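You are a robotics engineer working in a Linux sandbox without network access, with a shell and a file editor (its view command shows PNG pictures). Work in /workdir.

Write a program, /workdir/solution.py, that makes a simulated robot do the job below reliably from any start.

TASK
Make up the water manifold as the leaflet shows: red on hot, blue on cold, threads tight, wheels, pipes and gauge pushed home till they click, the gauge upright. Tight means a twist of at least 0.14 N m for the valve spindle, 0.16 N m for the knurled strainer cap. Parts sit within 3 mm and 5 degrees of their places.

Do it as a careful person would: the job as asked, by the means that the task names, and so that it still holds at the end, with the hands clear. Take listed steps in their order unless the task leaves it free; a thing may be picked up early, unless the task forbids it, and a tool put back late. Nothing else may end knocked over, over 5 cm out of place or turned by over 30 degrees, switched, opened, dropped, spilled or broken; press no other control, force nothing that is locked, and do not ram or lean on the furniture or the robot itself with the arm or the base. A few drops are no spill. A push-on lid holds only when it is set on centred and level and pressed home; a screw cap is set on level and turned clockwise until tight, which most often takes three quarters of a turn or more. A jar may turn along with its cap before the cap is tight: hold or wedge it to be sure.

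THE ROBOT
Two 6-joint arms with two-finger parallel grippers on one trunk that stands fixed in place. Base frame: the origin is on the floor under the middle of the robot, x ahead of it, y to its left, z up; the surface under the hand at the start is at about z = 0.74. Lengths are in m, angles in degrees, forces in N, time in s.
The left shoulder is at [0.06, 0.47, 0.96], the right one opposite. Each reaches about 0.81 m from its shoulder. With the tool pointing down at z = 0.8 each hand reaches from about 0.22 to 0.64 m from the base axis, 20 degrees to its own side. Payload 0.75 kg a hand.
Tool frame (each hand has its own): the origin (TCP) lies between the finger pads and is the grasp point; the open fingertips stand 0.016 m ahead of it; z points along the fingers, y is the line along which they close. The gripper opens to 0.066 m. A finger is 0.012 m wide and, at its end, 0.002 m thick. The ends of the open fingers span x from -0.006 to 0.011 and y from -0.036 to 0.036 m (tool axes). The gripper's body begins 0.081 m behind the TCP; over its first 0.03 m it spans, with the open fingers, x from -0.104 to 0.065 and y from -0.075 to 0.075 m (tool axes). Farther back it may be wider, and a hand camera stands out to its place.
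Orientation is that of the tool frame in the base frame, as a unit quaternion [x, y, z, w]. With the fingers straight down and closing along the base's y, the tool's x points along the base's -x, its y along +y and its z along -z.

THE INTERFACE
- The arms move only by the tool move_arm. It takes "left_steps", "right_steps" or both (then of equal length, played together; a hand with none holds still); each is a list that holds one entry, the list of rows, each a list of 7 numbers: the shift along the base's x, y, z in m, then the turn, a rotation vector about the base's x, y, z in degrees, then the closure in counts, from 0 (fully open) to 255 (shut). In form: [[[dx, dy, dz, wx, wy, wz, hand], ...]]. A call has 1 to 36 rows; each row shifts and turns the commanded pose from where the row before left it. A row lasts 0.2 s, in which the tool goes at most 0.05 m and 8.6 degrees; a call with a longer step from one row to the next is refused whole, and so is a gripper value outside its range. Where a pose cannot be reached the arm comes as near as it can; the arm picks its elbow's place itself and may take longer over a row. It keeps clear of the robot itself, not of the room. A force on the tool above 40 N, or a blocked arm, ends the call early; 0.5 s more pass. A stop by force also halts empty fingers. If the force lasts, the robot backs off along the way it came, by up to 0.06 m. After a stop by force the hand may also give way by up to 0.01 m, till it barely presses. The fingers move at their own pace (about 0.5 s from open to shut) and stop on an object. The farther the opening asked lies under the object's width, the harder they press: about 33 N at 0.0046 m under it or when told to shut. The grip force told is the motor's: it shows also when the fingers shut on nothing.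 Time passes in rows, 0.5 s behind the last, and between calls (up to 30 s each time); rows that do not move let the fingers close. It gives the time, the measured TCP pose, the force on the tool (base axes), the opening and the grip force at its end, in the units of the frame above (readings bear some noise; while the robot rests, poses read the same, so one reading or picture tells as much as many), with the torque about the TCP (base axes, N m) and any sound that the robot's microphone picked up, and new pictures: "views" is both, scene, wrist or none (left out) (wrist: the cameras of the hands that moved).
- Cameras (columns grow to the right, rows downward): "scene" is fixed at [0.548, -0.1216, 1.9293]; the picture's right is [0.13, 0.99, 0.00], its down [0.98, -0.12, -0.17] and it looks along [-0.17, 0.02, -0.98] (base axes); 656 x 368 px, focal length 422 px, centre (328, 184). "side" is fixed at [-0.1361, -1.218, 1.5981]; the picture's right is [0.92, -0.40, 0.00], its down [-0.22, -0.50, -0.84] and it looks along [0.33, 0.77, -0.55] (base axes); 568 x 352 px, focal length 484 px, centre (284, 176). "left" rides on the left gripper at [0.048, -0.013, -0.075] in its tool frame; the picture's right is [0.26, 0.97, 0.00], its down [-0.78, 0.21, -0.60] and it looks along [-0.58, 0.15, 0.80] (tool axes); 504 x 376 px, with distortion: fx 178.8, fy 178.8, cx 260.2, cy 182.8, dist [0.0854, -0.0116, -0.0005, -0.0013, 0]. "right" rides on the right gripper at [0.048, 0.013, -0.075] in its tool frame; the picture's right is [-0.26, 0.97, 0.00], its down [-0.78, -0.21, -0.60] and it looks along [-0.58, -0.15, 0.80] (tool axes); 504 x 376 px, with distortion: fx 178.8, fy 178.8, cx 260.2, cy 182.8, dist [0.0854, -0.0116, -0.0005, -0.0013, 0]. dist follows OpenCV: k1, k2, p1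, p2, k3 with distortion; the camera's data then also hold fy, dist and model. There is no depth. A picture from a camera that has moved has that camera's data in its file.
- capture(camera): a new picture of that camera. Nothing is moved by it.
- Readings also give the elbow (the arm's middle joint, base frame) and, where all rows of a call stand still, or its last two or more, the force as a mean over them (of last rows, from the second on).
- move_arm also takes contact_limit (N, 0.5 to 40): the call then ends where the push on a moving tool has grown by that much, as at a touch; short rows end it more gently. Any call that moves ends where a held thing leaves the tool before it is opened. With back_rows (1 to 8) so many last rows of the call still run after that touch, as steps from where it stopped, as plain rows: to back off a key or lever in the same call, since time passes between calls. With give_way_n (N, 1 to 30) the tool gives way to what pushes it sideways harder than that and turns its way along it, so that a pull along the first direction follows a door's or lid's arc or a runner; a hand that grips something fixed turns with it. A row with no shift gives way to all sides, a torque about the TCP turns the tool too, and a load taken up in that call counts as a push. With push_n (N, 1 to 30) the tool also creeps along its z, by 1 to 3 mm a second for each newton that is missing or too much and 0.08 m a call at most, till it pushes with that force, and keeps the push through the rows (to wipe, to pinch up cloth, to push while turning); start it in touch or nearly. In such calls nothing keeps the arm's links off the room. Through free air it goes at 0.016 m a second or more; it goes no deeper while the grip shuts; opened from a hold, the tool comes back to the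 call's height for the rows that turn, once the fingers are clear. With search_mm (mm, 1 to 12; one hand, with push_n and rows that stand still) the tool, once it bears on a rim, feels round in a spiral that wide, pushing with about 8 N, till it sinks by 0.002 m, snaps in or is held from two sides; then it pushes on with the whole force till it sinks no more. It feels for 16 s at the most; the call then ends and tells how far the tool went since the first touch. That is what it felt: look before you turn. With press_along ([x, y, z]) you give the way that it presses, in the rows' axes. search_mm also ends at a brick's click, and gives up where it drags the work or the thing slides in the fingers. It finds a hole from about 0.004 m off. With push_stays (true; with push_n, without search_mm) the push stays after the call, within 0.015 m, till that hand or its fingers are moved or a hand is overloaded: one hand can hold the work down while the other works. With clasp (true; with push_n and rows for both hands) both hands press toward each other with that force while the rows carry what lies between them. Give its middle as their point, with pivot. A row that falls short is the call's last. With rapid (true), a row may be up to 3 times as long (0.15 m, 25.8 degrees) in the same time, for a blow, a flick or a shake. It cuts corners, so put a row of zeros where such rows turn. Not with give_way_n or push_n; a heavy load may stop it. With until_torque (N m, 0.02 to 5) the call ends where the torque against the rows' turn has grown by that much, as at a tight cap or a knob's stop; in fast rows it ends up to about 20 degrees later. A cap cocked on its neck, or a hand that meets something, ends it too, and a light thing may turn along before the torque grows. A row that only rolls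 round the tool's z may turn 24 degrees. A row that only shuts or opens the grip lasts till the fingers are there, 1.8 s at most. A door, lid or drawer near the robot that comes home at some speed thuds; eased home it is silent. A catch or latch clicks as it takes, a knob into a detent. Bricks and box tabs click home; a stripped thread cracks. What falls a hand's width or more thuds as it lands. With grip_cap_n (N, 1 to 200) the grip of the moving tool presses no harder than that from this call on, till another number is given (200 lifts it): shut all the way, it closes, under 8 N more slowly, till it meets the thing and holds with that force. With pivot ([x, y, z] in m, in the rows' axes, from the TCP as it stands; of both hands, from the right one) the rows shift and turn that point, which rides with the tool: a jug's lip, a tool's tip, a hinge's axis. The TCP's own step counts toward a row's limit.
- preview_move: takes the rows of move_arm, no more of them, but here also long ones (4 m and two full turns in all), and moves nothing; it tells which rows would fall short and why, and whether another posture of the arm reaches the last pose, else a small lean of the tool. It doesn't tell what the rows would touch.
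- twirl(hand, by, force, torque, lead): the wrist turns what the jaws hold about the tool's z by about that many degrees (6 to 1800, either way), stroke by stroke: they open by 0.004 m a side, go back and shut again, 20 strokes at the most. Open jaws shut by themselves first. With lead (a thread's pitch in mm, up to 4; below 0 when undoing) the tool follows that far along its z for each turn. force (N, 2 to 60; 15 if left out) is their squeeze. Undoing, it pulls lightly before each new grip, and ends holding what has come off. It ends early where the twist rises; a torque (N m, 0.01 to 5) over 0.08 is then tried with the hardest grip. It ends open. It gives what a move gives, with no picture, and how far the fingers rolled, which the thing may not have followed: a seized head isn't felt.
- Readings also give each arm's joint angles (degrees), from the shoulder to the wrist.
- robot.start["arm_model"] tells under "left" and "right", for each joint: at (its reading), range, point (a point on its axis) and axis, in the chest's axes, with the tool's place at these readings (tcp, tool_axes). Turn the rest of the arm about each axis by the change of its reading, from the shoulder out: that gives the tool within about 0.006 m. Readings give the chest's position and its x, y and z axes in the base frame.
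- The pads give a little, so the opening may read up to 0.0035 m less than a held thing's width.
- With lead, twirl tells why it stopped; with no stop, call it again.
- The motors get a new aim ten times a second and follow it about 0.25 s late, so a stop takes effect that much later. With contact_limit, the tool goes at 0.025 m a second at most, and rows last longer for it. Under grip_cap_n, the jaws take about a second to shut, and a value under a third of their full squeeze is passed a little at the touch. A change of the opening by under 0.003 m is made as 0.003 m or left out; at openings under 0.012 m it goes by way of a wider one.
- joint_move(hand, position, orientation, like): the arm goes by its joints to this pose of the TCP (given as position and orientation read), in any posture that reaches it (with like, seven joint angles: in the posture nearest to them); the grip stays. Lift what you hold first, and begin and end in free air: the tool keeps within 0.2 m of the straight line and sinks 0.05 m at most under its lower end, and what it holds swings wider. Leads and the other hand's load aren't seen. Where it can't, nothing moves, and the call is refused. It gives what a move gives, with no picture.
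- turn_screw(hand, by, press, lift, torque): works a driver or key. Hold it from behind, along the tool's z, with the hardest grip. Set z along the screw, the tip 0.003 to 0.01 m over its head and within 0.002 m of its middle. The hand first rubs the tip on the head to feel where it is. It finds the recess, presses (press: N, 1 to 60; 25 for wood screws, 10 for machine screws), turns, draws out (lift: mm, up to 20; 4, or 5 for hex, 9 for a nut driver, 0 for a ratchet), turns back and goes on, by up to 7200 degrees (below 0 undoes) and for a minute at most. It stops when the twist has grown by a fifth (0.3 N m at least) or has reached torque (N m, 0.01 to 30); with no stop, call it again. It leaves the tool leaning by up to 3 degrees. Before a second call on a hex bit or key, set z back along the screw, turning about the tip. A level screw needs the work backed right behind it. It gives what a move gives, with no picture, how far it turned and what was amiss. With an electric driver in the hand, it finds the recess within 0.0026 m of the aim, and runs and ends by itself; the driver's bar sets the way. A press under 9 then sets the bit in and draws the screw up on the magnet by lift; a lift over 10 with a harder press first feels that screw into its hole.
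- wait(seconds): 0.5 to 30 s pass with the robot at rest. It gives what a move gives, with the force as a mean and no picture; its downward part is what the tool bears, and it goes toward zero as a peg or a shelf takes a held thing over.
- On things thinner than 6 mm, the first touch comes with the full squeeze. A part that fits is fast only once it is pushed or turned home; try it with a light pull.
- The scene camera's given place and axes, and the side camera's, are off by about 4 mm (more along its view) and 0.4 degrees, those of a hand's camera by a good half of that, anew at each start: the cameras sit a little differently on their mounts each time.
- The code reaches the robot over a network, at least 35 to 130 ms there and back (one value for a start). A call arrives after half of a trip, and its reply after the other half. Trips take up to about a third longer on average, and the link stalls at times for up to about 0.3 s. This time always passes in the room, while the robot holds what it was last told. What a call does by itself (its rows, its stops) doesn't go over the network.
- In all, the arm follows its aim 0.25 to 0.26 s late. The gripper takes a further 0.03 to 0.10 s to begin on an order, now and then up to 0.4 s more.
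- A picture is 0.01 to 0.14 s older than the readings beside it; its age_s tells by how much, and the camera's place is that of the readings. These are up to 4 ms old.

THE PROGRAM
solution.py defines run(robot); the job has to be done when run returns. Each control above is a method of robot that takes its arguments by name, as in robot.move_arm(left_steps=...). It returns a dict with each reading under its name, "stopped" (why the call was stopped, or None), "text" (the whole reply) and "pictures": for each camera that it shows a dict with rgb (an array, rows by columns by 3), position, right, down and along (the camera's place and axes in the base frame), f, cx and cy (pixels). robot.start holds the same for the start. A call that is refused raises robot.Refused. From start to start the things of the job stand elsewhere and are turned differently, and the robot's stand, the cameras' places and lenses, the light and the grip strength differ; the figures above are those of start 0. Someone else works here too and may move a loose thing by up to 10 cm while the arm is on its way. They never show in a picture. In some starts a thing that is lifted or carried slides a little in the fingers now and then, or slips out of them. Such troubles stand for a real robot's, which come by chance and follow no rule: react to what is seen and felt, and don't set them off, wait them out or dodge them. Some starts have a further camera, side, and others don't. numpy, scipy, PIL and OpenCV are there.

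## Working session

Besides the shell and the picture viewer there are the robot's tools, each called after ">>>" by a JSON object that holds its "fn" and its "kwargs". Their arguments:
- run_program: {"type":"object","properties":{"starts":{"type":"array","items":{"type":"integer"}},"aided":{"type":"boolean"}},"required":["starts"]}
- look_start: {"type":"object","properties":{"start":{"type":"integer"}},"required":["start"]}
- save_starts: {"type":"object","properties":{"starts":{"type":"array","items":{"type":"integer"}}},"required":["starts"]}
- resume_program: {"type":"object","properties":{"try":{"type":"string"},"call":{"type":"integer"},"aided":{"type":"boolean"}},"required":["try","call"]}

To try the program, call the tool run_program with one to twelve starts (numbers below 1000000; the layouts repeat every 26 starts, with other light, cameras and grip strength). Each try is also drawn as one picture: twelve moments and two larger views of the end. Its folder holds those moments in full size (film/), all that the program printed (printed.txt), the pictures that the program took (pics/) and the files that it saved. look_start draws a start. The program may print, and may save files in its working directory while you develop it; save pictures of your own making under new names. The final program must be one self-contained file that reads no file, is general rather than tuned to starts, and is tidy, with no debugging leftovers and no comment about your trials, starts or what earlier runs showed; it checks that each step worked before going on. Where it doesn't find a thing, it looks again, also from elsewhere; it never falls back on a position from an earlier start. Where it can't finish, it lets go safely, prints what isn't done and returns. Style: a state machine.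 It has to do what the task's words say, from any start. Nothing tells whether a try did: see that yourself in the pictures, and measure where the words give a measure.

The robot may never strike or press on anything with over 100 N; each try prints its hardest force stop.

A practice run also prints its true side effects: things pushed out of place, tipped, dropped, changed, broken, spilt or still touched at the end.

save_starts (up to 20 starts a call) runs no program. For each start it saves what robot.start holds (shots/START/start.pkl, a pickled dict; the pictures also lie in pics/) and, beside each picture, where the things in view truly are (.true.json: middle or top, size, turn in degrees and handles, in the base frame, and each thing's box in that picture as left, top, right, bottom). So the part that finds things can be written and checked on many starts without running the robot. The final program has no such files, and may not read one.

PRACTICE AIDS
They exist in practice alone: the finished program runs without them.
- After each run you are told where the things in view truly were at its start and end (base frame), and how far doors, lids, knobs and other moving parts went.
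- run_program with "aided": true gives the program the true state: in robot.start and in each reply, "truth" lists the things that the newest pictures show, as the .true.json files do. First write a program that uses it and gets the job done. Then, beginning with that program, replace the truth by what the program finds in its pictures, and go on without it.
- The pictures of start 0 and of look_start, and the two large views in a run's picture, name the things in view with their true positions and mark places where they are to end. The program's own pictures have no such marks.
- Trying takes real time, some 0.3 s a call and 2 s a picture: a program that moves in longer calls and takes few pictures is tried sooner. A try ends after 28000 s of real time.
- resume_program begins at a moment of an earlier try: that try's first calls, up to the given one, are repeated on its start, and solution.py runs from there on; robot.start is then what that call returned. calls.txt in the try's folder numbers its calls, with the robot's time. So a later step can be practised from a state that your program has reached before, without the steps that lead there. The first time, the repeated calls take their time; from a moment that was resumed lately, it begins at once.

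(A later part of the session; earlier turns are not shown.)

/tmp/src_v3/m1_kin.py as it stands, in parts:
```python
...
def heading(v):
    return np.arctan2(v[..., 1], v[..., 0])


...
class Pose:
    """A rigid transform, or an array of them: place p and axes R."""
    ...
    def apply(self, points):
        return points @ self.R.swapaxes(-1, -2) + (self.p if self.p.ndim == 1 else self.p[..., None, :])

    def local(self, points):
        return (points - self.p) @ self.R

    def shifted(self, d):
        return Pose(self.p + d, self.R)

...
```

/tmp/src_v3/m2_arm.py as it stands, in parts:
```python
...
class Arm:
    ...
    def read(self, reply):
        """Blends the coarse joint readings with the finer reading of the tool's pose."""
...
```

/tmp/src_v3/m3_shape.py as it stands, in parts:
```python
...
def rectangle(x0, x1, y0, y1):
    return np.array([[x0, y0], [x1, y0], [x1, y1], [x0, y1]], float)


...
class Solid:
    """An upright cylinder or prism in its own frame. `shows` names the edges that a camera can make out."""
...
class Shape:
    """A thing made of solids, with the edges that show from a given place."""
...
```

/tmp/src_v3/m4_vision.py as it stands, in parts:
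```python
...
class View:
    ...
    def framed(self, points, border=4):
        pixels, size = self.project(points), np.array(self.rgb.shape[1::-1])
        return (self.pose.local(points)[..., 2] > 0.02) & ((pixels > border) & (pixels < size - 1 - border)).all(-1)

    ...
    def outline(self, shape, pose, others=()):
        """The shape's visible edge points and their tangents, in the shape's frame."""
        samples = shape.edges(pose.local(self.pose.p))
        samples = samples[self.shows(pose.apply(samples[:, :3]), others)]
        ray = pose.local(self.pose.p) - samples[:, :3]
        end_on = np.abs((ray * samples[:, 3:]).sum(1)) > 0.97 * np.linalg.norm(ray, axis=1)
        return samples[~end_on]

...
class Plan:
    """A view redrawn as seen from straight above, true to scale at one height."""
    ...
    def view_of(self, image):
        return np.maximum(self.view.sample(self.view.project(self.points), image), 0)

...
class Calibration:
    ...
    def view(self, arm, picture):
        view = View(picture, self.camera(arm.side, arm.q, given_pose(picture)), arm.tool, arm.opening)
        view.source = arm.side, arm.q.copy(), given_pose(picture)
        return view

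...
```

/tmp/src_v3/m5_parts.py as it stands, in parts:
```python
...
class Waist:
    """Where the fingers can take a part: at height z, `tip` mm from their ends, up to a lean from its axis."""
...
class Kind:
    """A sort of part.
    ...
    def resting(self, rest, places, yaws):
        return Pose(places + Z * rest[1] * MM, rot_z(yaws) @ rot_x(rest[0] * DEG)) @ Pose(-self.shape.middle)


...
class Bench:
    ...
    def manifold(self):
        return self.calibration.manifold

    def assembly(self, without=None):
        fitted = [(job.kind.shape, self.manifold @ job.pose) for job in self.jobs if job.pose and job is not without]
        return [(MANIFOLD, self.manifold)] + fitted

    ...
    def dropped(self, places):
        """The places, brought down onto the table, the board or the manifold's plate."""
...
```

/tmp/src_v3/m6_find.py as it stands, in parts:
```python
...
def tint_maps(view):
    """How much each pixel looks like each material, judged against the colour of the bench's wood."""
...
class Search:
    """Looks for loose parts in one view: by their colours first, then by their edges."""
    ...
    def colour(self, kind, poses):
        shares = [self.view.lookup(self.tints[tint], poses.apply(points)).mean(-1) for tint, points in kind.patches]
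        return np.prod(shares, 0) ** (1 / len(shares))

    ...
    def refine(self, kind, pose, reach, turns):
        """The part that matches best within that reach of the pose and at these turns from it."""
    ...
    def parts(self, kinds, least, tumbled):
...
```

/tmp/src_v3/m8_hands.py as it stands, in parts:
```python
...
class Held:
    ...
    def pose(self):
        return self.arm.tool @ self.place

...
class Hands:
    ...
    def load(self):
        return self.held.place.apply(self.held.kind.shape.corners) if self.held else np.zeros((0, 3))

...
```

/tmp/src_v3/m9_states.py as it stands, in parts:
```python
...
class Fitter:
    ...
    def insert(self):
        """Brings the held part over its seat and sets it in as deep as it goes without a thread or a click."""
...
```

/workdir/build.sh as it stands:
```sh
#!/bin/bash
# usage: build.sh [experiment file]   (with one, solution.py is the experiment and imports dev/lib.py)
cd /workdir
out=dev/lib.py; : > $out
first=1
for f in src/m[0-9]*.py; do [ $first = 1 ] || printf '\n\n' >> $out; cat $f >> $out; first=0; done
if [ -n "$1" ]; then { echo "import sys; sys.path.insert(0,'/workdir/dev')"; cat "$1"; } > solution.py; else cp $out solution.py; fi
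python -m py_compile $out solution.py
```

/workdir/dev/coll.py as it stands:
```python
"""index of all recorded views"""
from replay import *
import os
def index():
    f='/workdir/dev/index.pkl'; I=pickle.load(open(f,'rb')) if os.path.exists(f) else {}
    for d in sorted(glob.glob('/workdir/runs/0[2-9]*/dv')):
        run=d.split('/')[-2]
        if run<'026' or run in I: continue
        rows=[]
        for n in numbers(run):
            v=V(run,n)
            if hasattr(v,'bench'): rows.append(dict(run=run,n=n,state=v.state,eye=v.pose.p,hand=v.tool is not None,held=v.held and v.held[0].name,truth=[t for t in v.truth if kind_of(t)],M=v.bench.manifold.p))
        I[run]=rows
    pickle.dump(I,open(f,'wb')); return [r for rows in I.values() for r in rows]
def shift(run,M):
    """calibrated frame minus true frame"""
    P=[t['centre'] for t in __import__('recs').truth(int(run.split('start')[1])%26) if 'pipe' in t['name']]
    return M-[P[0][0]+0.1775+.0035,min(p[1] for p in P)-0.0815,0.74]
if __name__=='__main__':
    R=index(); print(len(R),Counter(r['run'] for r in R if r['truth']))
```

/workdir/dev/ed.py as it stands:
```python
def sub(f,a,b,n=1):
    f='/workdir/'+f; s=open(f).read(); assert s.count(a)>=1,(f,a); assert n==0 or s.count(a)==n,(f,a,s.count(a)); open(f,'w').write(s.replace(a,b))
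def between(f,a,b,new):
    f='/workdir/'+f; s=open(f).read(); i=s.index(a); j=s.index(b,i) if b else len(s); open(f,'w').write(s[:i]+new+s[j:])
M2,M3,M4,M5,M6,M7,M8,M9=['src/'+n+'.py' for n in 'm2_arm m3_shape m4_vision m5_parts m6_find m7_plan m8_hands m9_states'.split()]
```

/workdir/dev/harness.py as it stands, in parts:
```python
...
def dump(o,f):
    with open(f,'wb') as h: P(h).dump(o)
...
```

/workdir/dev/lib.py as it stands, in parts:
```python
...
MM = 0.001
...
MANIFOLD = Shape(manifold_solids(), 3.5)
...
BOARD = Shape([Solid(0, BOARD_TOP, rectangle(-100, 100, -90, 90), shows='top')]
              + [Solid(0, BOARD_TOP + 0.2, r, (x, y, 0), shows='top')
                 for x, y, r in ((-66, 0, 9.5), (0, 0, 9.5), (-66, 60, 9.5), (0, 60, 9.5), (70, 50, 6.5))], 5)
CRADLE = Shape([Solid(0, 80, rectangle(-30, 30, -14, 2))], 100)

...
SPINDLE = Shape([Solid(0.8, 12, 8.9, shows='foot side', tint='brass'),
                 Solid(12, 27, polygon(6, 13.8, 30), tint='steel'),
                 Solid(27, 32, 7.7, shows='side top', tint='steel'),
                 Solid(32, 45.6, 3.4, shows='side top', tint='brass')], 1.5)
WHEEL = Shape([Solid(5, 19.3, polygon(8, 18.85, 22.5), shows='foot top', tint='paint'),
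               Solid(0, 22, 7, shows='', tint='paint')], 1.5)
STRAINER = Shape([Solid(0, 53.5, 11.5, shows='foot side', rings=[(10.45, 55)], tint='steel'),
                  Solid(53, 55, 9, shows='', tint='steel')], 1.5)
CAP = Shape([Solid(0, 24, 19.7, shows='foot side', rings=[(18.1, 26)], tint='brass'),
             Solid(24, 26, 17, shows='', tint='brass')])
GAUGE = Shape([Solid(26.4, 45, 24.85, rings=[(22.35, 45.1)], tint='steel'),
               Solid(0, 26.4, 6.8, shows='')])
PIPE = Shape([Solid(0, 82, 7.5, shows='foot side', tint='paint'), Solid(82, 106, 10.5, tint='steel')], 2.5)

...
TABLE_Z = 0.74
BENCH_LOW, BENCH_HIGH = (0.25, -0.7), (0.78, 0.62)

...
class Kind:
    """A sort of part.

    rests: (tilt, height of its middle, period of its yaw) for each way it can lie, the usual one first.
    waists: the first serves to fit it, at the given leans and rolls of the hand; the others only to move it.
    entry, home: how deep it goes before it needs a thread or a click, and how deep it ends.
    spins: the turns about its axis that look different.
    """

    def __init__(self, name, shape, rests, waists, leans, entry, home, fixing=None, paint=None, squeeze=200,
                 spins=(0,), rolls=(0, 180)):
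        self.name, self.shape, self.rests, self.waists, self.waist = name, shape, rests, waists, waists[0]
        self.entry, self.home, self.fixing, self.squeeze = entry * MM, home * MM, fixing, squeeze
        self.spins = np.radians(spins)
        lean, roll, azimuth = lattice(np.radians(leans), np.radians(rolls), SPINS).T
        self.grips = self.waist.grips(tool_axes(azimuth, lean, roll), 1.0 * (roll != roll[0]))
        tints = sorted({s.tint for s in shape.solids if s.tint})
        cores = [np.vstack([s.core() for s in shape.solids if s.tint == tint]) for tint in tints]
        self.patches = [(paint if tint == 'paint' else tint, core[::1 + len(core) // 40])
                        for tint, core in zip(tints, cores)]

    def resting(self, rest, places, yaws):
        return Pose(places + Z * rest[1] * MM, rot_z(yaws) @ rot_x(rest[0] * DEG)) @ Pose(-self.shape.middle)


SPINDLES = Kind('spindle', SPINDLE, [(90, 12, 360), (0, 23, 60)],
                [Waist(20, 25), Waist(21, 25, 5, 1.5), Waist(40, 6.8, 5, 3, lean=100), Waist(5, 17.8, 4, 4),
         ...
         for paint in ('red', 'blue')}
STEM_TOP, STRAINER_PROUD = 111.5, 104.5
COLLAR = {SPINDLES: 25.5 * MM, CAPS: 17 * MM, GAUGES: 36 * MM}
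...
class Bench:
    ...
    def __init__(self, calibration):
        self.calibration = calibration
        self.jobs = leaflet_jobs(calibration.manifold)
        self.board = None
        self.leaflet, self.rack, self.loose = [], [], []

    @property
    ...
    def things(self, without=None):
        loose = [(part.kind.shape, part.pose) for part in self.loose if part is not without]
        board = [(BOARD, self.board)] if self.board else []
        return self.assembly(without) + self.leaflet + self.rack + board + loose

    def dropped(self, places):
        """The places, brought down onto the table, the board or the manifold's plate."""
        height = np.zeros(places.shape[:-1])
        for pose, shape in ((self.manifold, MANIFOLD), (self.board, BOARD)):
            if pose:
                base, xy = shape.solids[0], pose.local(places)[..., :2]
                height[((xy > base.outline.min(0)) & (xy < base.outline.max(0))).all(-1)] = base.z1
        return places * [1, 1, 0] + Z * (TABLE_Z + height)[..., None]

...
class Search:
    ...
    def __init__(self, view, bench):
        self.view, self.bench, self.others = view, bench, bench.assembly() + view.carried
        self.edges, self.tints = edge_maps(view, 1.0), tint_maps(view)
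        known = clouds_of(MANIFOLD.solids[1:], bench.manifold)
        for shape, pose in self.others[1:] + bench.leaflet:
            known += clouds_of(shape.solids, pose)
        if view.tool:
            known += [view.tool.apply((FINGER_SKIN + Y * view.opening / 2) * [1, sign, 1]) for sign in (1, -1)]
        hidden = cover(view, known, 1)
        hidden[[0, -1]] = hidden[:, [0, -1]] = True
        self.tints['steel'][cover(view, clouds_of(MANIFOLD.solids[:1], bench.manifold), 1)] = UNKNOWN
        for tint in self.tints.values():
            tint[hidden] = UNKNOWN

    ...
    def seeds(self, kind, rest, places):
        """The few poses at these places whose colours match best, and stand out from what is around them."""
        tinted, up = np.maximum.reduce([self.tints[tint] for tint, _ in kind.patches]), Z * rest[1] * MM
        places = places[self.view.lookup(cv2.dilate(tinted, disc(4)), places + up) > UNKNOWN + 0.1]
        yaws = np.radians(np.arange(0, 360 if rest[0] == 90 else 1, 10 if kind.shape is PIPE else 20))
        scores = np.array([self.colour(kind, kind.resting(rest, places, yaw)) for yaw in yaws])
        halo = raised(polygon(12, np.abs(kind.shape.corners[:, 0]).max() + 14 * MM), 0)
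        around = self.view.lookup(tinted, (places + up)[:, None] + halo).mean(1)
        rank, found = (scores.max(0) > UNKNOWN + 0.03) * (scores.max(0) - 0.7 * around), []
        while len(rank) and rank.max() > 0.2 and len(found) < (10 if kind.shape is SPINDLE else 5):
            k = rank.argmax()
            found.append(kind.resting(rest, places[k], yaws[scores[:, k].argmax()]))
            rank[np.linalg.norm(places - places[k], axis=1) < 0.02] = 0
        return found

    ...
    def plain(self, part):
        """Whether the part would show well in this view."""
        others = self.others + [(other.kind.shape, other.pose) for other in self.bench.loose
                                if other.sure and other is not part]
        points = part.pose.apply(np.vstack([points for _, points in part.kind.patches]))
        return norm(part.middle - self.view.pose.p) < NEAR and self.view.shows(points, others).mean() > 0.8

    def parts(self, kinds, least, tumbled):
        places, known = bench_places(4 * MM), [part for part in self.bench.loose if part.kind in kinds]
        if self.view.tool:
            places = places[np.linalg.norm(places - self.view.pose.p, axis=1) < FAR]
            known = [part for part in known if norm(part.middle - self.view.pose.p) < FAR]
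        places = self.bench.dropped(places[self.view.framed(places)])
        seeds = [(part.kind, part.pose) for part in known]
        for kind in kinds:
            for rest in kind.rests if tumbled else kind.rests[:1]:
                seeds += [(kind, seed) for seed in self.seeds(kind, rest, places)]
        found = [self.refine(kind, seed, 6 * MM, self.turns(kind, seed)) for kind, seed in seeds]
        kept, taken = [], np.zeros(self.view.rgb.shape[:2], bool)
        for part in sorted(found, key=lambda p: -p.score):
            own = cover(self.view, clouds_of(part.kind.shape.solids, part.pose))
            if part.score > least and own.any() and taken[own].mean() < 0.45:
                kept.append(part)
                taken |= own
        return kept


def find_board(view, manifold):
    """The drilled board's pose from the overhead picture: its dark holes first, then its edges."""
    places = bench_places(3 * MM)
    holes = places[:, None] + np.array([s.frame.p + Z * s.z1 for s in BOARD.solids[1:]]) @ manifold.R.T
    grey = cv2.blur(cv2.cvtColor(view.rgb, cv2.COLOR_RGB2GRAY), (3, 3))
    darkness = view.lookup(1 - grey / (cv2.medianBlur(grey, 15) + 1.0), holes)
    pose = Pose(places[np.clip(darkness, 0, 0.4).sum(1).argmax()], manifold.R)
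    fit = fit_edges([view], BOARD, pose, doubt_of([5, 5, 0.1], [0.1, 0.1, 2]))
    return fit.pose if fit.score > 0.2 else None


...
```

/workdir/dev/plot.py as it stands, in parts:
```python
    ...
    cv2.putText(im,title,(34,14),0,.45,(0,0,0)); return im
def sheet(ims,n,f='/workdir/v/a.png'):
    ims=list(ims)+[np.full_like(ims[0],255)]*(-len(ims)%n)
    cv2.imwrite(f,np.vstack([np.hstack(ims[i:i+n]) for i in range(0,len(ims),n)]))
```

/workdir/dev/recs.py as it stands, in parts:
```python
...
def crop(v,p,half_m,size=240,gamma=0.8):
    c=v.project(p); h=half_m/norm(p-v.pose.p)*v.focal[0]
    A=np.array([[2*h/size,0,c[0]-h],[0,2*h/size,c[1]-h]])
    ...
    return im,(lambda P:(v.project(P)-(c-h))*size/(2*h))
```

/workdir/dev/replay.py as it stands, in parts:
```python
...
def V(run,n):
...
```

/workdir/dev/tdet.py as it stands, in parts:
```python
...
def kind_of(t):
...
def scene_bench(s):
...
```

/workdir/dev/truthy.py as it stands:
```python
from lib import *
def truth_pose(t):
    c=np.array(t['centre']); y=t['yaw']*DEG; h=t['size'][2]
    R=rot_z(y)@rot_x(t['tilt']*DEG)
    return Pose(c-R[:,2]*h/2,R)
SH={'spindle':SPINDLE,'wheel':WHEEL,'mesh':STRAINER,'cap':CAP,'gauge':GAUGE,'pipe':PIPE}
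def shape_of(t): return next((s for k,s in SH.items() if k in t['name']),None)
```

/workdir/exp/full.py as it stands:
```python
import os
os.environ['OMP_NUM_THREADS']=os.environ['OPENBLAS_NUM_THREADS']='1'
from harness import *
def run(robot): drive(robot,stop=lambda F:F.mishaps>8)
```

```bash
cd /workdir; cat > /tmp/e.py <<'EOF'
import sys; sys.path.insert(0,'/workdir/dev')
from ed import *
# shapes
between(M3,"STRAINER = Shape(","CAP = Shape(",'''STRAINER = Shape([Solid(1.5, 42, 11.5, shows='side', rings=[(11.5, 3), (11.5, 27.5)]),
                  Solid(42, 53.5, 11.5, shows='side', rings=[(11.5, 52)], tint='steel'),
                  Solid(0, 55, 10.45, shows='foot top')], 1.5)
''')
between(M3,"GAUGE = Shape(","PIPE = Shape(",'''GAUGE = Shape([Solid(26.4, 45, 24.85, rings=[(22.35, 45.1)], tint='steel'),
               Solid(14, 26.4, 8.2, shows='side'), Solid(0, 14, 5.9, shows='foot side')])
''')
# parts
sub(M5,"""    rests: (tilt, height of its middle, period of its yaw) for each way it can lie, the usual one first.
""","""    rests: (tilt, height of its middle) for each way it can be laid down, the usual one first.
    falls: the same for other ways in which it may end up after a fall.
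""")
sub(M5,"""                 spins=(0,), rolls=(0, 180)):
        self.name, self.shape, self.rests, self.waists, self.waist = name, shape, rests, waists, waists[0]
""","""                 spins=(0,), rolls=(0, 180), falls=()):
        self.name, self.shape, self.rests, self.falls = name, shape, rests, list(falls)
        self.waists, self.waist = waists, waists[0]
""")
between(M5,"SPINDLES = Kind(","STEM_TOP,",'''SPINDLES = Kind('spindle', SPINDLE, [(90, 12), (0, 23)],
                [Waist(20, 25), Waist(21, 25, 5, 1.5), Waist(40, 6.8, 5, 3, lean=100), Waist(5, 17.8, 4, 4),
                 Waist(23, 45.5, 4, 3, endwise=True)],
                range(15, 66, 5), 6, 12.5, 'thread', spins=(0, -15, 15, 30))
WHEELS = {paint: Kind(f'{paint} wheel', WHEEL, [(0, 11), (90, 18)], [Waist(13, 36.5), Waist(15.5, 36.5, 5, 2)],
                      range(15, 56, 5), 9, 12.5, 'click', paint, spins=(0, -15, 15),
                      falls=[(180, 11), (50, 18), (130, 18)])
          for paint in ('red', 'blue')}
STRAINERS = Kind('strainer', STRAINER, [(0, 27.5), (90, 11.5)], [Waist(48, 22), Waist(38, 22)],
                 range(15, 51, 5), 29, 39.7, squeeze=20)
CAPS = Kind('cap', CAP, [(0, 13), (90, 19.7)], [Waist(17, 38.5), Waist(13, 38.5)],
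            range(15, 51, 5), 9.5, 14.7, 'thread')
GAUGES = Kind('gauge', GAUGE, [(0, 22.5), (53.5, 17.7), (90, 24.8)], [Waist(36, 48.6), Waist(39, 48.6, 6, 1.5)],
              range(15, 56, 5), 9, 14, 'click', falls=[(180, 22.5)])
PIPES = {paint: Kind(f'{paint} pipe', PIPE, [(90, 12)], [Waist(94, 20), Waist(50, 15, 6, 1, lean=140)],
                     range(55, 91, 5), 14, 18, 'click', paint, rolls=(180,), falls=[(90, 24)])
         for paint in ('red', 'blue')}
''')
sub(M5,"""        self.board = None
        self.leaflet, self.rack, self.loose = [], [], []
""","""        self.board = self.table = None
        self.leaflet, self.rack, self.loose = [], [], []
""")
sub(M5,"""        board = [(BOARD, self.board)] if self.board else []
        return self.assembly(without) + self.leaflet + self.rack + board + loose
""","""        fixed = [(shape, pose) for shape, pose in ((BOARD, self.board), (BRINK, self.table)) if pose]
        return self.assembly(without) + self.leaflet + self.rack + fixed + loose
""")
sub(M5,"""        for pose, shape in ((self.manifold, MANIFOLD), (self.board, BOARD)):
            if pose:
                base, xy = shape.solids[0], pose.local(places)[..., :2]
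                height[((xy > base.outline.min(0)) & (xy < base.outline.max(0))).all(-1)] = base.z1
""","""        for pose, shape, rim in ((self.manifold, MANIFOLD, 4 * MM), (self.board, BOARD, 0)):
            if pose:
                base, xy = shape.solids[0], pose.local(places)[..., :2]
                height[((xy > base.outline.min(0) - rim) & (xy < base.outline.max(0) + rim)).all(-1)] = base.z1
""")
sub(M3,"""CRADLE = Shape(""","""# The drop beyond the table's near edge and its right end, seen from their corner; nothing is to be put there.
BRINK = Shape([Solid(0, 12, rectangle(-120, 0, y, y + 100)) for y in range(-100, 1400, 100)]
              + [Solid(0, 12, rectangle(x, x + 100, -120, 0)) for x in range(0, 600, 100)], 500)
CRADLE = Shape(""")
# finding
sub(M6,"""        for shape, pose in self.others[1:] + bench.leaflet:
""","""        for shape, pose in self.others[1:] + bench.leaflet + [(BRINK, bench.table.shifted(-Z * 12 * MM))]:
""")
sub(M6,"""        yaws = np.radians(np.arange(0, 360 if rest[0] == 90 else 1, 10 if kind.shape is PIPE else 20))
""","""        yaws = np.radians(np.arange(0, 360 if rest[0] % 180 else 1, 10 if kind.shape is PIPE else 20))
""")
sub(M6,"""        places = self.bench.dropped(places[self.view.framed(places)])
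""","""        on_table = (self.bench.table.local(places)[:, :2] > 10 * MM).all(1)
        places = self.bench.dropped(places[on_table & self.view.framed(places)])
""")
sub(M6,"""            for rest in kind.rests if tumbled else kind.rests[:1]:
""","""            for rest in kind.rests + kind.falls if kind in fallen else kind.rests[:1]:
""")
sub(M6,"def parts(self, kinds, least, tumbled):","def parts(self, kinds, least, fallen):")
sub(M6,"""def find_board(view""",'''def find_table(view, manifold):
    """The table's corner on the near right, where its wood ends on the way out from the manifold."""
    plan = Plan(view, TABLE_Z, (0.15, BENCH_LOW[1]), (manifold.p[0] + 0.1, manifold.p[1] + 0.2), 3 * MM)
    grey = plan.view_of(view.image.mean(2))
    other = (plan.view_of(tint_maps(view)['steel']) > 0.5) | (grey < 0.4 * np.median(grey[plan.valid]))
    corner = []
    for axis, limit in ((0, manifold.p[0] - 0.1), (1, manifold.p[1] - 0.42)):
        along = plan.points[..., axis].mean(1 - axis)
        share = (other & plan.valid).sum(1 - axis) / (plan.valid.sum(1 - axis) + 1)
        corner.append(along[(share > 0.7) & (along < limit)].max(initial=along[0]))
    return Pose([*corner, TABLE_Z])


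def find_board(view''')
sub(M4,"BENCH_LOW, BENCH_HIGH = (0.25, -0.7), (0.78, 0.62)","BENCH_LOW, BENCH_HIGH = (0.22, -0.72), (0.78, 0.62)")
EOF
python /tmp/e.py; ./build.sh exp/full.py; cat /tmp/b1.txt; cat > /tmp/a.py <<'EOF'
import sys; sys.path.insert(0,'/workdir/dev')
from tdet import *
for s in range(26):
    v,B,d=scene_bench(s); T=find_table(v,B.manifold); print(s,((T.p-B.manifold.p)[:2]*1000).round(),end='; ')
from coll import *
for r in index():
    if not r['hand'] and r['n']<40: v=V(r['run'],r['n']); T=find_table(v,v.bench.manifold); print(r['run'],((T.p-v.bench.manifold.p)[:2]*1000).round(),end='; ')
EOF
OMP_NUM_THREADS=1 python /tmp/a.py
```

```text
242 views 0.63 s each
spindle   hit  64 (sure  48) q5/25/50 [0.37, 0.53, 0.58] | miss 3 wrong 5 (sure 1) | false 26 sure 0 top [0.38, 0.37, 0.37, 0.37]
wheel     hit  75 (sure  65) q5/25/50 [0.42, 0.79, 0.87] | miss 0 wrong 0 (sure 0) | false 37 sure 0 top [0.56, 0.54, 0.51, 0.5]
wheel   T hit   0 (sure   0) q5/25/50 [0.0, 0.0, 0.0] | miss 0 wrong 1 (sure 1) | false 0 sure 0 top []
strainer  hit   3 (sure   0) q5/25/50 [0.34, 0.46, 0.6] | miss 19 wrong 0 (sure 0) | false 149 sure 12 top [0.57, 0.57, 0.56, 0.54]
strainerT hit   0 (sure   0) q5/25/50 [0.0, 0.0, 0.0] | miss 2 wrong 0 (sure 0) | false 0 sure 0 top []
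cap       hit  17 (sure  13) q5/25/50 [0.57, 0.64, 0.76] | miss 0 wrong 0 (sure 0) | false 14 sure 0 top [0.69, 0.68, 0.36, 0.35]
gauge     hit  18 (sure  13) q5/25/50 [0.46, 0.68, 0.77] | miss 0 wrong 0 (sure 0) | false 94 sure 0 top [0.45, 0.43, 0.43, 0.42]
gauge   T hit   0 (sure   0) q5/25/50 [0.0, 0.0, 0.0] | miss 6 wrong 0 (sure 0) | false 0 sure 0 top []
pipe      hit 126 (sure  81) q5/25/50 [0.43, 0.59, 0.65] | miss 4 wrong 5 (sure 2) | false 77 sure 1 top [0.75, 0.59, 0.56, 0.53]
0 [-304. -766.]; 1 [-301. -761.]; 2 [-306. -764.]; 3 [-306. -767.]; 4 [-306. -767.]; 5 [-306. -767.]; 6 [-304. -765.]; 7 [-306. -767.]; 8 [-307. -768.]; 9 [-304. -765.]; 10 [-306. -763.]; 11 [-300. -766.]; 12 [-303. -769.]; 13 [-303. -764.]; 14 [-306. -762.]; 15 [-304. -768.]; 16 [-307. -767.]; 17 [-303. -766.]; 18 [-303. -767.]; 19 [-319. -765.]; 20 [-303. -766.]; 21 [-304. -763.]; 22 [-300. -764.]; 23 [-304. -765.]; 24 [-300. -765.]; 25 [-306. -764.]; 026_start1 [-303. -759.]; 026_start3 [-303. -768.]; 029_start0 [-304. -768.]; 029_start10 [-305. -767.]; 029_start15 [-313. -768.]; 029_start16 [-309. -770.]; 029_start18 [-308. -766.]; 029_start21 [-310. -763.]; 029_start24 [-301. -767.]; 029_start25 [-307. -765.]; 030_start10 [-305. -767.]; 030_start15 [-310. -768.]; 030_start18 [-308. -766.]; 030_start21 [-310. -763.]; 
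```

```bash
cd /workdir/dev; export OMP_NUM_THREADS=1; (python tdet2.py over 3 > /tmp/b1.txt 2>&1 &) ; python tdet2.py hand 4; cat /tmp/b1.txt; cat > sheet.py <<'EOF'
"""sheet.py file what kinds [sure]: crops of detector results"""
from coll import *
import sys
res=pickle.load(open('/tmp/det_%s.pkl'%sys.argv[1],'rb')); what=sys.argv[2].split(','); kinds=sys.argv[3].split(',')
R={(r['run'],r['n']):r for r in index()}; ims=[]
xs=[x for x in res if x[0] in what and (x[1] in kinds or kinds==['all'])]
xs.sort(key=lambda x:-x[3]-x[4])
for x in xs[:28]:
    v=V(x[5],x[6]); p=x[7]
    if x[0] in('hit','wrong'):
        d=shift(x[5],R[x[5],x[6]]['M']); continue
    im,pr=crop(v,p,.06,200); im=im[...,::-1].copy(); cv2.putText(im,'%s %d %s%s %.2f%s'%(x[5][1:3]+x[5][9:],x[6],x[1][:3],'T'*int(x[2]),x[3],'*'*int(x[4])),(2,12),0,.42,(0,255,255)); ims.append(im)
ims+=[ims[0]*0]*(-len(ims)%7)
cv2.imwrite('/workdir/v/a.png',np.vstack([np.hstack(ims[i:i+7]) for i in range(0,len(ims),7)]))
EOF
python sheet.py hand_0 false all
```

```text
Traceback (most recent call last):
  File "/workdir/dev/tdet2.py", line 15, in <module>
    if hasattr(lib,'find_table'): B.table=corner(r['run'])
                                          ~~~~~~^^^^^^^^^^
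  File "/workdir/dev/tdet2.py", line 11, in corner
    r=next(r for r in index() if r['run']==run and not r['hand']); v=V(run,r['n']); corners[run]=find_table(v,v.bench.manifold)
                      ~~~~~^^
  File "/workdir/dev/coll.py", line 5, in index
    f='/workdir/dev/index.pkl'; I=pickle.load(open(f,'rb')) if os.path.exists(f) else {}
                                  ~~~~~~~~~~~^^^^^^^^^^^^^^
EOFError: Ran out of input
```

View /workdir/v/a.png

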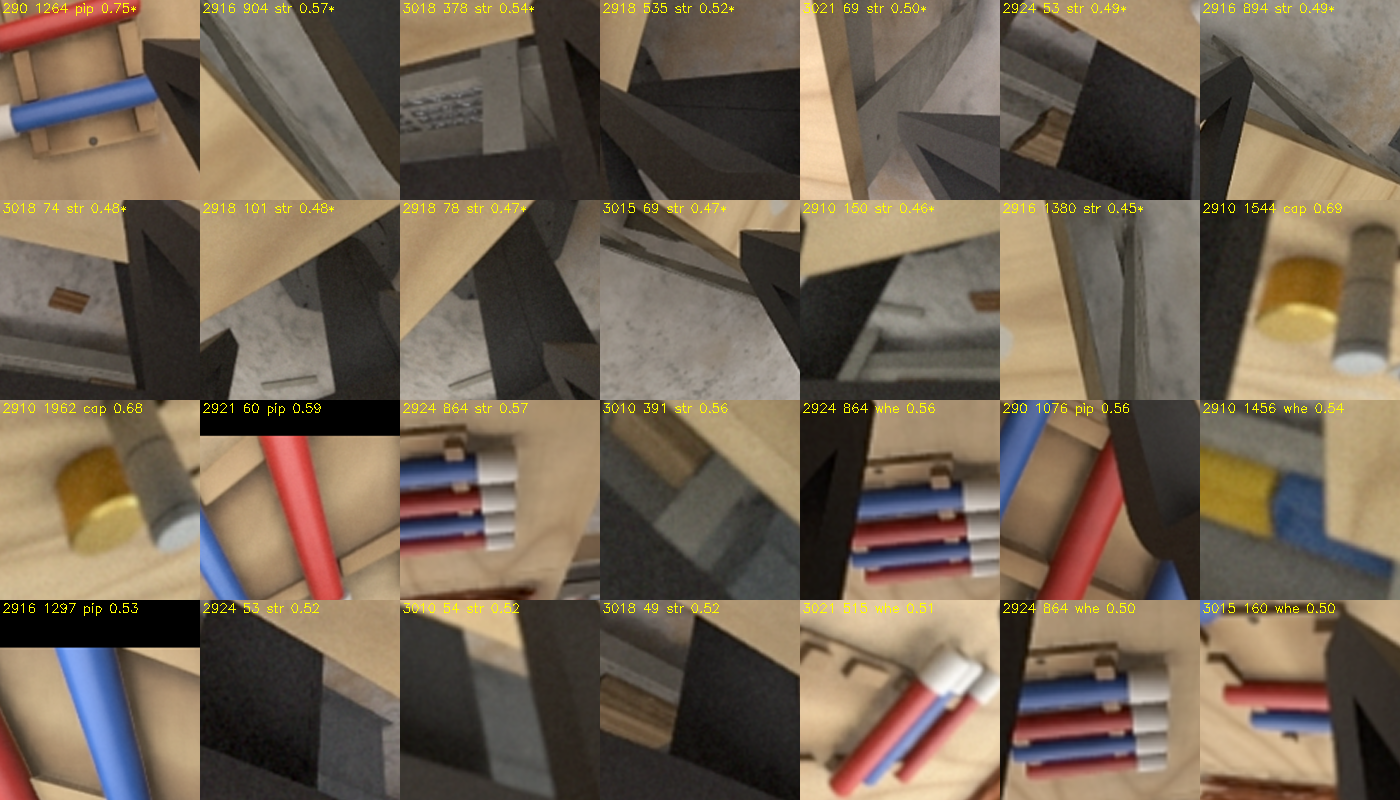

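```bash
cd /workdir/dev; export OMP_NUM_THREADS=1; sleep 45; python - <<'EOF'
s=open('coll.py').read()
s=s.replace("        I[run]=rows\n    pickle.dump(I,open(f,'wb')); return","        I[run]=rows; pickle.dump(I,open(f,'wb'))\n    return")
open('coll.py','w').write(s)
EOF
cat /tmp/b1.txt; python coll.py >/dev/null; python tdet2.py hand 4;  python sheet.py hand_0 miss all
```

```text
22 views 2.69 s each
spindle   hit  34 (sure   0) q5/25/50 [0.45, 0.53, 0.57] | miss 10 wrong 1 (sure 0) | false 8 sure 0 top [0.38, 0.36, 0.34, 0.32]
wheel     hit  64 (sure   0) q5/25/50 [0.66, 0.69, 0.75] | miss 0 wrong 0 (sure 0) | false 1 sure 0 top [0.49]
strainer  hit  18 (sure   0) q5/25/50 [0.66, 0.7, 0.74] | miss 2 wrong 0 (sure 0) | false 32 sure 0 top [0.87, 0.78, 0.77, 0.77]
cap       hit  20 (sure   0) q5/25/50 [0.65, 0.69, 0.71] | miss 0 wrong 0 (sure 0) | false 2 sure 0 top [0.22, 0.18]
gauge     hit  21 (sure   0) q5/25/50 [0.63, 0.64, 0.66] | miss 0 wrong 0 (sure 0) | false 39 sure 0 top [0.58, 0.55, 0.54, 0.53]
gauge   T hit   0 (sure   0) q5/25/50 [0.0, 0.0, 0.0] | miss 0 wrong 1 (sure 0) | false 0 sure 0 top []
pipe      hit  87 (sure   0) q5/25/50 [0.61, 0.63, 0.66] | miss 0 wrong 1 (sure 0) | false 9 sure 0 top [0.33, 0.31, 0.25, 0.25]
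242 views 0.47 s each
spindle   hit  64 (sure  45) q5/25/50 [0.37, 0.52, 0.58] | miss 3 wrong 8 (sure 1) | false 28 sure 0 top [0.39, 0.39, 0.38, 0.37]
wheel     hit  75 (sure  66) q5/25/50 [0.52, 0.79, 0.87] | miss 0 wrong 0 (sure 0) | false 37 sure 0 top [0.51, 0.51, 0.5, 0.49]
wheel   T hit   0 (sure   0) q5/25/50 [0.0, 0.0, 0.0] | miss 0 wrong 1 (sure 1) | false 0 sure 0 top []
strainer  hit  13 (sure  10) q5/25/50 [0.53, 0.66, 0.7] | miss 10 wrong 0 (sure 0) | false 29 sure 4 top [0.55, 0.54, 0.54, 0.5]
strainerT hit   0 (sure   0) q5/25/50 [0.0, 0.0, 0.0] | miss 2 wrong 0 (sure 0) | false 0 sure 0 top []
cap       hit  18 (sure  15) q5/25/50 [0.35, 0.64, 0.75] | miss 0 wrong 0 (sure 0) | false 8 sure 0 top [0.69, 0.68, 0.35, 0.35]
gauge     hit  18 (sure  14) q5/25/50 [0.6, 0.75, 0.78] | miss 0 wrong 0 (sure 0) | false 10 sure 0 top [0.32, 0.31, 0.29, 0.28]
gauge   T hit   0 (sure   0) q5/25/50 [0.0, 0.0, 0.0] | miss 5 wrong 1 (sure 0) | false 0 sure 0 top []
pipe      hit 125 (sure  77) q5/25/50 [0.42, 0.59, 0.66] | miss 3 wrong 5 (sure 2) | false 54 sure 3 top [0.75, 0.57, 0.56, 0.55]
```

View /workdir/v/a.png

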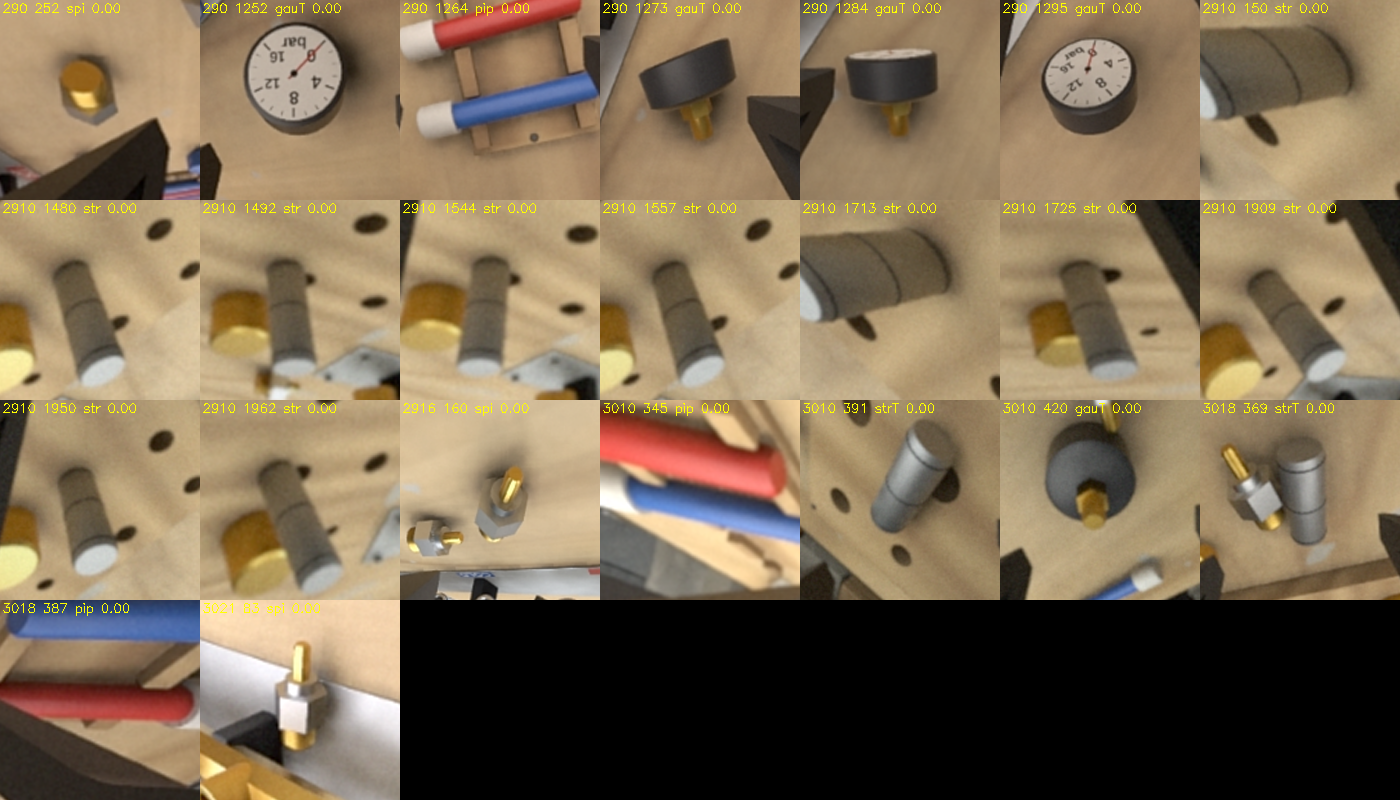

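```bash
cd /workdir/dev; export OMP_NUM_THREADS=1; cat > /tmp/a.py <<'EOF'
import sys; sys.path.insert(0,'/workdir/dev')
from coll import *
R=index()
for run in sorted({r['run'] for r in R}):
    r=[r for r in R if r['run']==run and r['hand']][30]; v=V(run,r['n']); B=v.bench
    print(run,B.board and ((B.manifold.local(B.board.p)*1000).round(),round(heading(B.board.R[:,0])/DEG,1)),shift(run,r['M'])*1000)
from tdet import *
for s in range(26):
    v,B,d=scene_bench(s); print(s,B.board and (B.manifold.local(B.board.p)*1000).round()[:2],end='; ')
for run,n in (('029_start10',1544),('029_start10',1480)):
    v=V(run,n); B=v.bench; B.loose=[]; B.table=Pose(B.manifold.p-[.305,.765,0]); s=Search(v,B)
    for t in v.truth:
        k=kind_of(t)
        if k in (CAPS,STRAINERS):
            p=s.refine(k,truth_pose(t).shifted(shift(run,B.manifold.p)),8*MM,[0]); print(t['name'],t['centre'],p.middle,p.score,s.colour(k,p.pose),B.dropped(p.middle))
EOF
python /tmp/a.py
```

```text
026_start1 (array([-128., -511.,    1.]), np.float64(0.7)) [-2.06  0.75 -0.88]
026_start3 (array([-131., -516.,    1.]), np.float64(-0.1)) [-9.62  0.3  -0.54]
029_start0 (array([-131., -516.,   -1.]), np.float64(0.3)) [-6.65  1.81  0.42]
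029_start10 (array([-131., -513.,   -0.]), np.float64(0.9)) [-2.33  6.67  0.22]
029_start15 (array([-131., -516.,    0.]), np.float64(-0.8)) [ 2.38 -6.72 -0.19]
029_start16 (array([-131., -515.,   -0.]), np.float64(0.7)) [-4.99  5.58  0.1 ]
029_start18 (array([-131., -516.,    0.]), np.float64(-0.1)) [ 0.94 -1.25 -0.12]
029_start21 (array([-130., -514.,   -0.]), np.float64(-0.6)) [ 1.88 -6.38  0.31]
029_start24 (array([-130., -515.,   -0.]), np.float64(-0.0)) [-5.66  1.06 -0.03]
029_start25 (array([-130., -513.,    1.]), np.float64(-0.1)) [-0.19  3.04 -0.5 ]
030_start10 (array([-131., -513.,    0.]), np.float64(0.9)) [-2.19  6.74 -0.05]
030_start15 (array([-131., -516.,    0.]), np.float64(-0.7)) [ 2.34 -6.34 -0.21]
030_start18 (array([-131., -516.,    0.]), np.float64(-0.1)) [ 1.36 -1.16 -0.26]
030_start21 (array([-130., -514.,   -0.]), np.float64(-0.6)) [ 1.79 -6.47  0.35]
0 [-130. -516.]; 1 [-128. -512.]; 2 [-131. -515.]; 3 [-131. -516.]; 4 [-130. -515.]; 5 [-131. -515.]; 6 [-130. -514.]; 7 [-131. -516.]; 8 [-131. -518.]; 9 [-130. -515.]; 10 [-131. -513.]; 11 [-130. -514.]; 12 [-131. -516.]; 13 [-129. -513.]; 14 [-130. -512.]; 15 [-131. -516.]; 16 [ 35. 275.]; 17 [-130. -514.]; 18 [-131. -516.]; 19 [-121.  218.]; 20 [-130. -515.]; 21 [-130. -514.]; 22 [-130. -514.]; 23 [-130. -514.]; 24 [-130. -515.]; 25 [-130. -513.]; mesh strainer [0.427, -0.478, 0.787] [ 0.44 -0.47  0.79] 0.5899184942245483 0.7248496 [ 0.44 -0.47  0.76]
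knurled strainer cap [0.481, -0.48, 0.773] [ 0.49 -0.47  0.77] 0.6880690455436707 0.9285714 [ 0.49 -0.47  0.76]
mesh strainer [0.427, -0.478, 0.787] [ 0.44 -0.47  0.79] 0.6974999308586121 0.70531553 [ 0.44 -0.47  0.76]
knurled strainer cap [0.481, -0.48, 0.773] [ 0.49 -0.47  0.77] 0.8589959740638733 1.0 [ 0.49 -0.47  0.76]
```

```bash
cd /workdir; export OMP_NUM_THREADS=1; cat > /tmp/e.py <<'EOF'
import sys; sys.path.insert(0,'/workdir/dev')
from ed import *
sub(M6,"""        tinted, up = np.maximum.reduce([self.tints[tint] for tint, _ in kind.patches]), Z * rest[1] * MM
""","""        tinted = np.maximum.reduce([self.tints[tint] for tint, _ in kind.patches])
        up = Z * kind.resting(rest, 0 * Z, 0).apply(kind.coloured).mean(0)
""")
sub(M6,"""        points = part.pose.apply(np.vstack([points for _, points in part.kind.patches]))
""","""        points = part.pose.apply(part.kind.coloured)
""")
sub(M5,"""                        for tint, core in zip(tints, cores)]
""","""                        for tint, core in zip(tints, cores)]
        self.coloured = np.vstack([points for _, points in self.patches])
""")
EOF
python /tmp/e.py; ./build.sh exp/full.py; cd dev; (python tdet2.py over 3 > /tmp/b1.txt 2>&1 &) ; python tdet2.py hand 6 1; cat /tmp/b1.txt; python sheet.py over_0 false all; cp ../v/a.png ../v/b.png;  python sheet.py hand_1 false all
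```

```text
181 views 2.53 s each
spindle   hit  50 (sure  41) q5/25/50 [0.42, 0.53, 0.59] | miss 3 wrong 10 (sure 2) | false 12 sure 0 top [0.39, 0.39, 0.35, 0.34]
spindle T hit   0 (sure   0) q5/25/50 [0.0, 0.0, 0.0] | miss 0 wrong 0 (sure 0) | false 2 sure 0 top [0.39, 0.27]
wheel     hit  50 (sure  43) q5/25/50 [0.67, 0.8, 0.87] | miss 0 wrong 16 (sure 5) | false 7 sure 0 top [0.51, 0.51, 0.5, 0.37]
wheel   T hit   1 (sure   1) q5/25/50 [0.7, 0.7, 0.7] | miss 0 wrong 1 (sure 1) | false 93 sure 24 top [0.79, 0.78, 0.76, 0.76]
strainer  hit  15 (sure  12) q5/25/50 [0.51, 0.64, 0.69] | miss 0 wrong 0 (sure 0) | false 25 sure 0 top [0.49, 0.44, 0.37, 0.37]
strainerT hit   2 (sure   2) q5/25/50 [0.68, 0.68, 0.69] | miss 1 wrong 0 (sure 0) | false 102 sure 1 top [0.63, 0.56, 0.45, 0.42]
cap       hit  19 (sure  18) q5/25/50 [0.46, 0.64, 0.76] | miss 0 wrong 0 (sure 0) | false 5 sure 0 top [0.33, 0.29, 0.29, 0.27]
cap     T hit   0 (sure   0) q5/25/50 [0.0, 0.0, 0.0] | miss 0 wrong 0 (sure 0) | false 20 sure 0 top [0.44, 0.41, 0.4, 0.39]
gauge     hit  13 (sure  12) q5/25/50 [0.54, 0.68, 0.78] | miss 0 wrong 0 (sure 0) | false 2 sure 0 top [0.34, 0.25]
gauge   T hit   5 (sure   5) q5/25/50 [0.72, 0.73, 0.76] | miss 0 wrong 0 (sure 0) | false 59 sure 0 top [0.65, 0.44, 0.42, 0.42]
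pipe      hit  84 (sure  59) q5/25/50 [0.42, 0.59, 0.66] | miss 11 wrong 3 (sure 2) | false 52 sure 6 top [0.75, 0.63, 0.58, 0.57]
22 views 2.23 s each
spindle   hit  34 (sure   0) q5/25/50 [0.45, 0.53, 0.57] | miss 10 wrong 1 (sure 0) | false 9 sure 0 top [0.38, 0.36, 0.34, 0.34]
wheel     hit  64 (sure   0) q5/25/50 [0.66, 0.69, 0.75] | miss 0 wrong 0 (sure 0) | false 1 sure 0 top [0.49]
strainer  hit  18 (sure   0) q5/25/50 [0.66, 0.7, 0.74] | miss 2 wrong 0 (sure 0) | false 30 sure 0 top [0.87, 0.77, 0.77, 0.76]
cap       hit  20 (sure   0) q5/25/50 [0.65, 0.69, 0.71] | miss 0 wrong 0 (sure 0) | false 2 sure 0 top [0.22, 0.18]
gauge     hit  21 (sure   0) q5/25/50 [0.63, 0.64, 0.66] | miss 0 wrong 0 (sure 0) | false 33 sure 0 top [0.57, 0.55, 0.54, 0.53]
gauge   T hit   0 (sure   0) q5/25/50 [0.0, 0.0, 0.0] | miss 0 wrong 1 (sure 0) | false 0 sure 0 top []
pipe      hit  87 (sure   0) q5/25/50 [0.61, 0.63, 0.66] | miss 0 wrong 1 (sure 0) | false 9 sure 0 top [0.33, 0.31, 0.25, 0.25]
```

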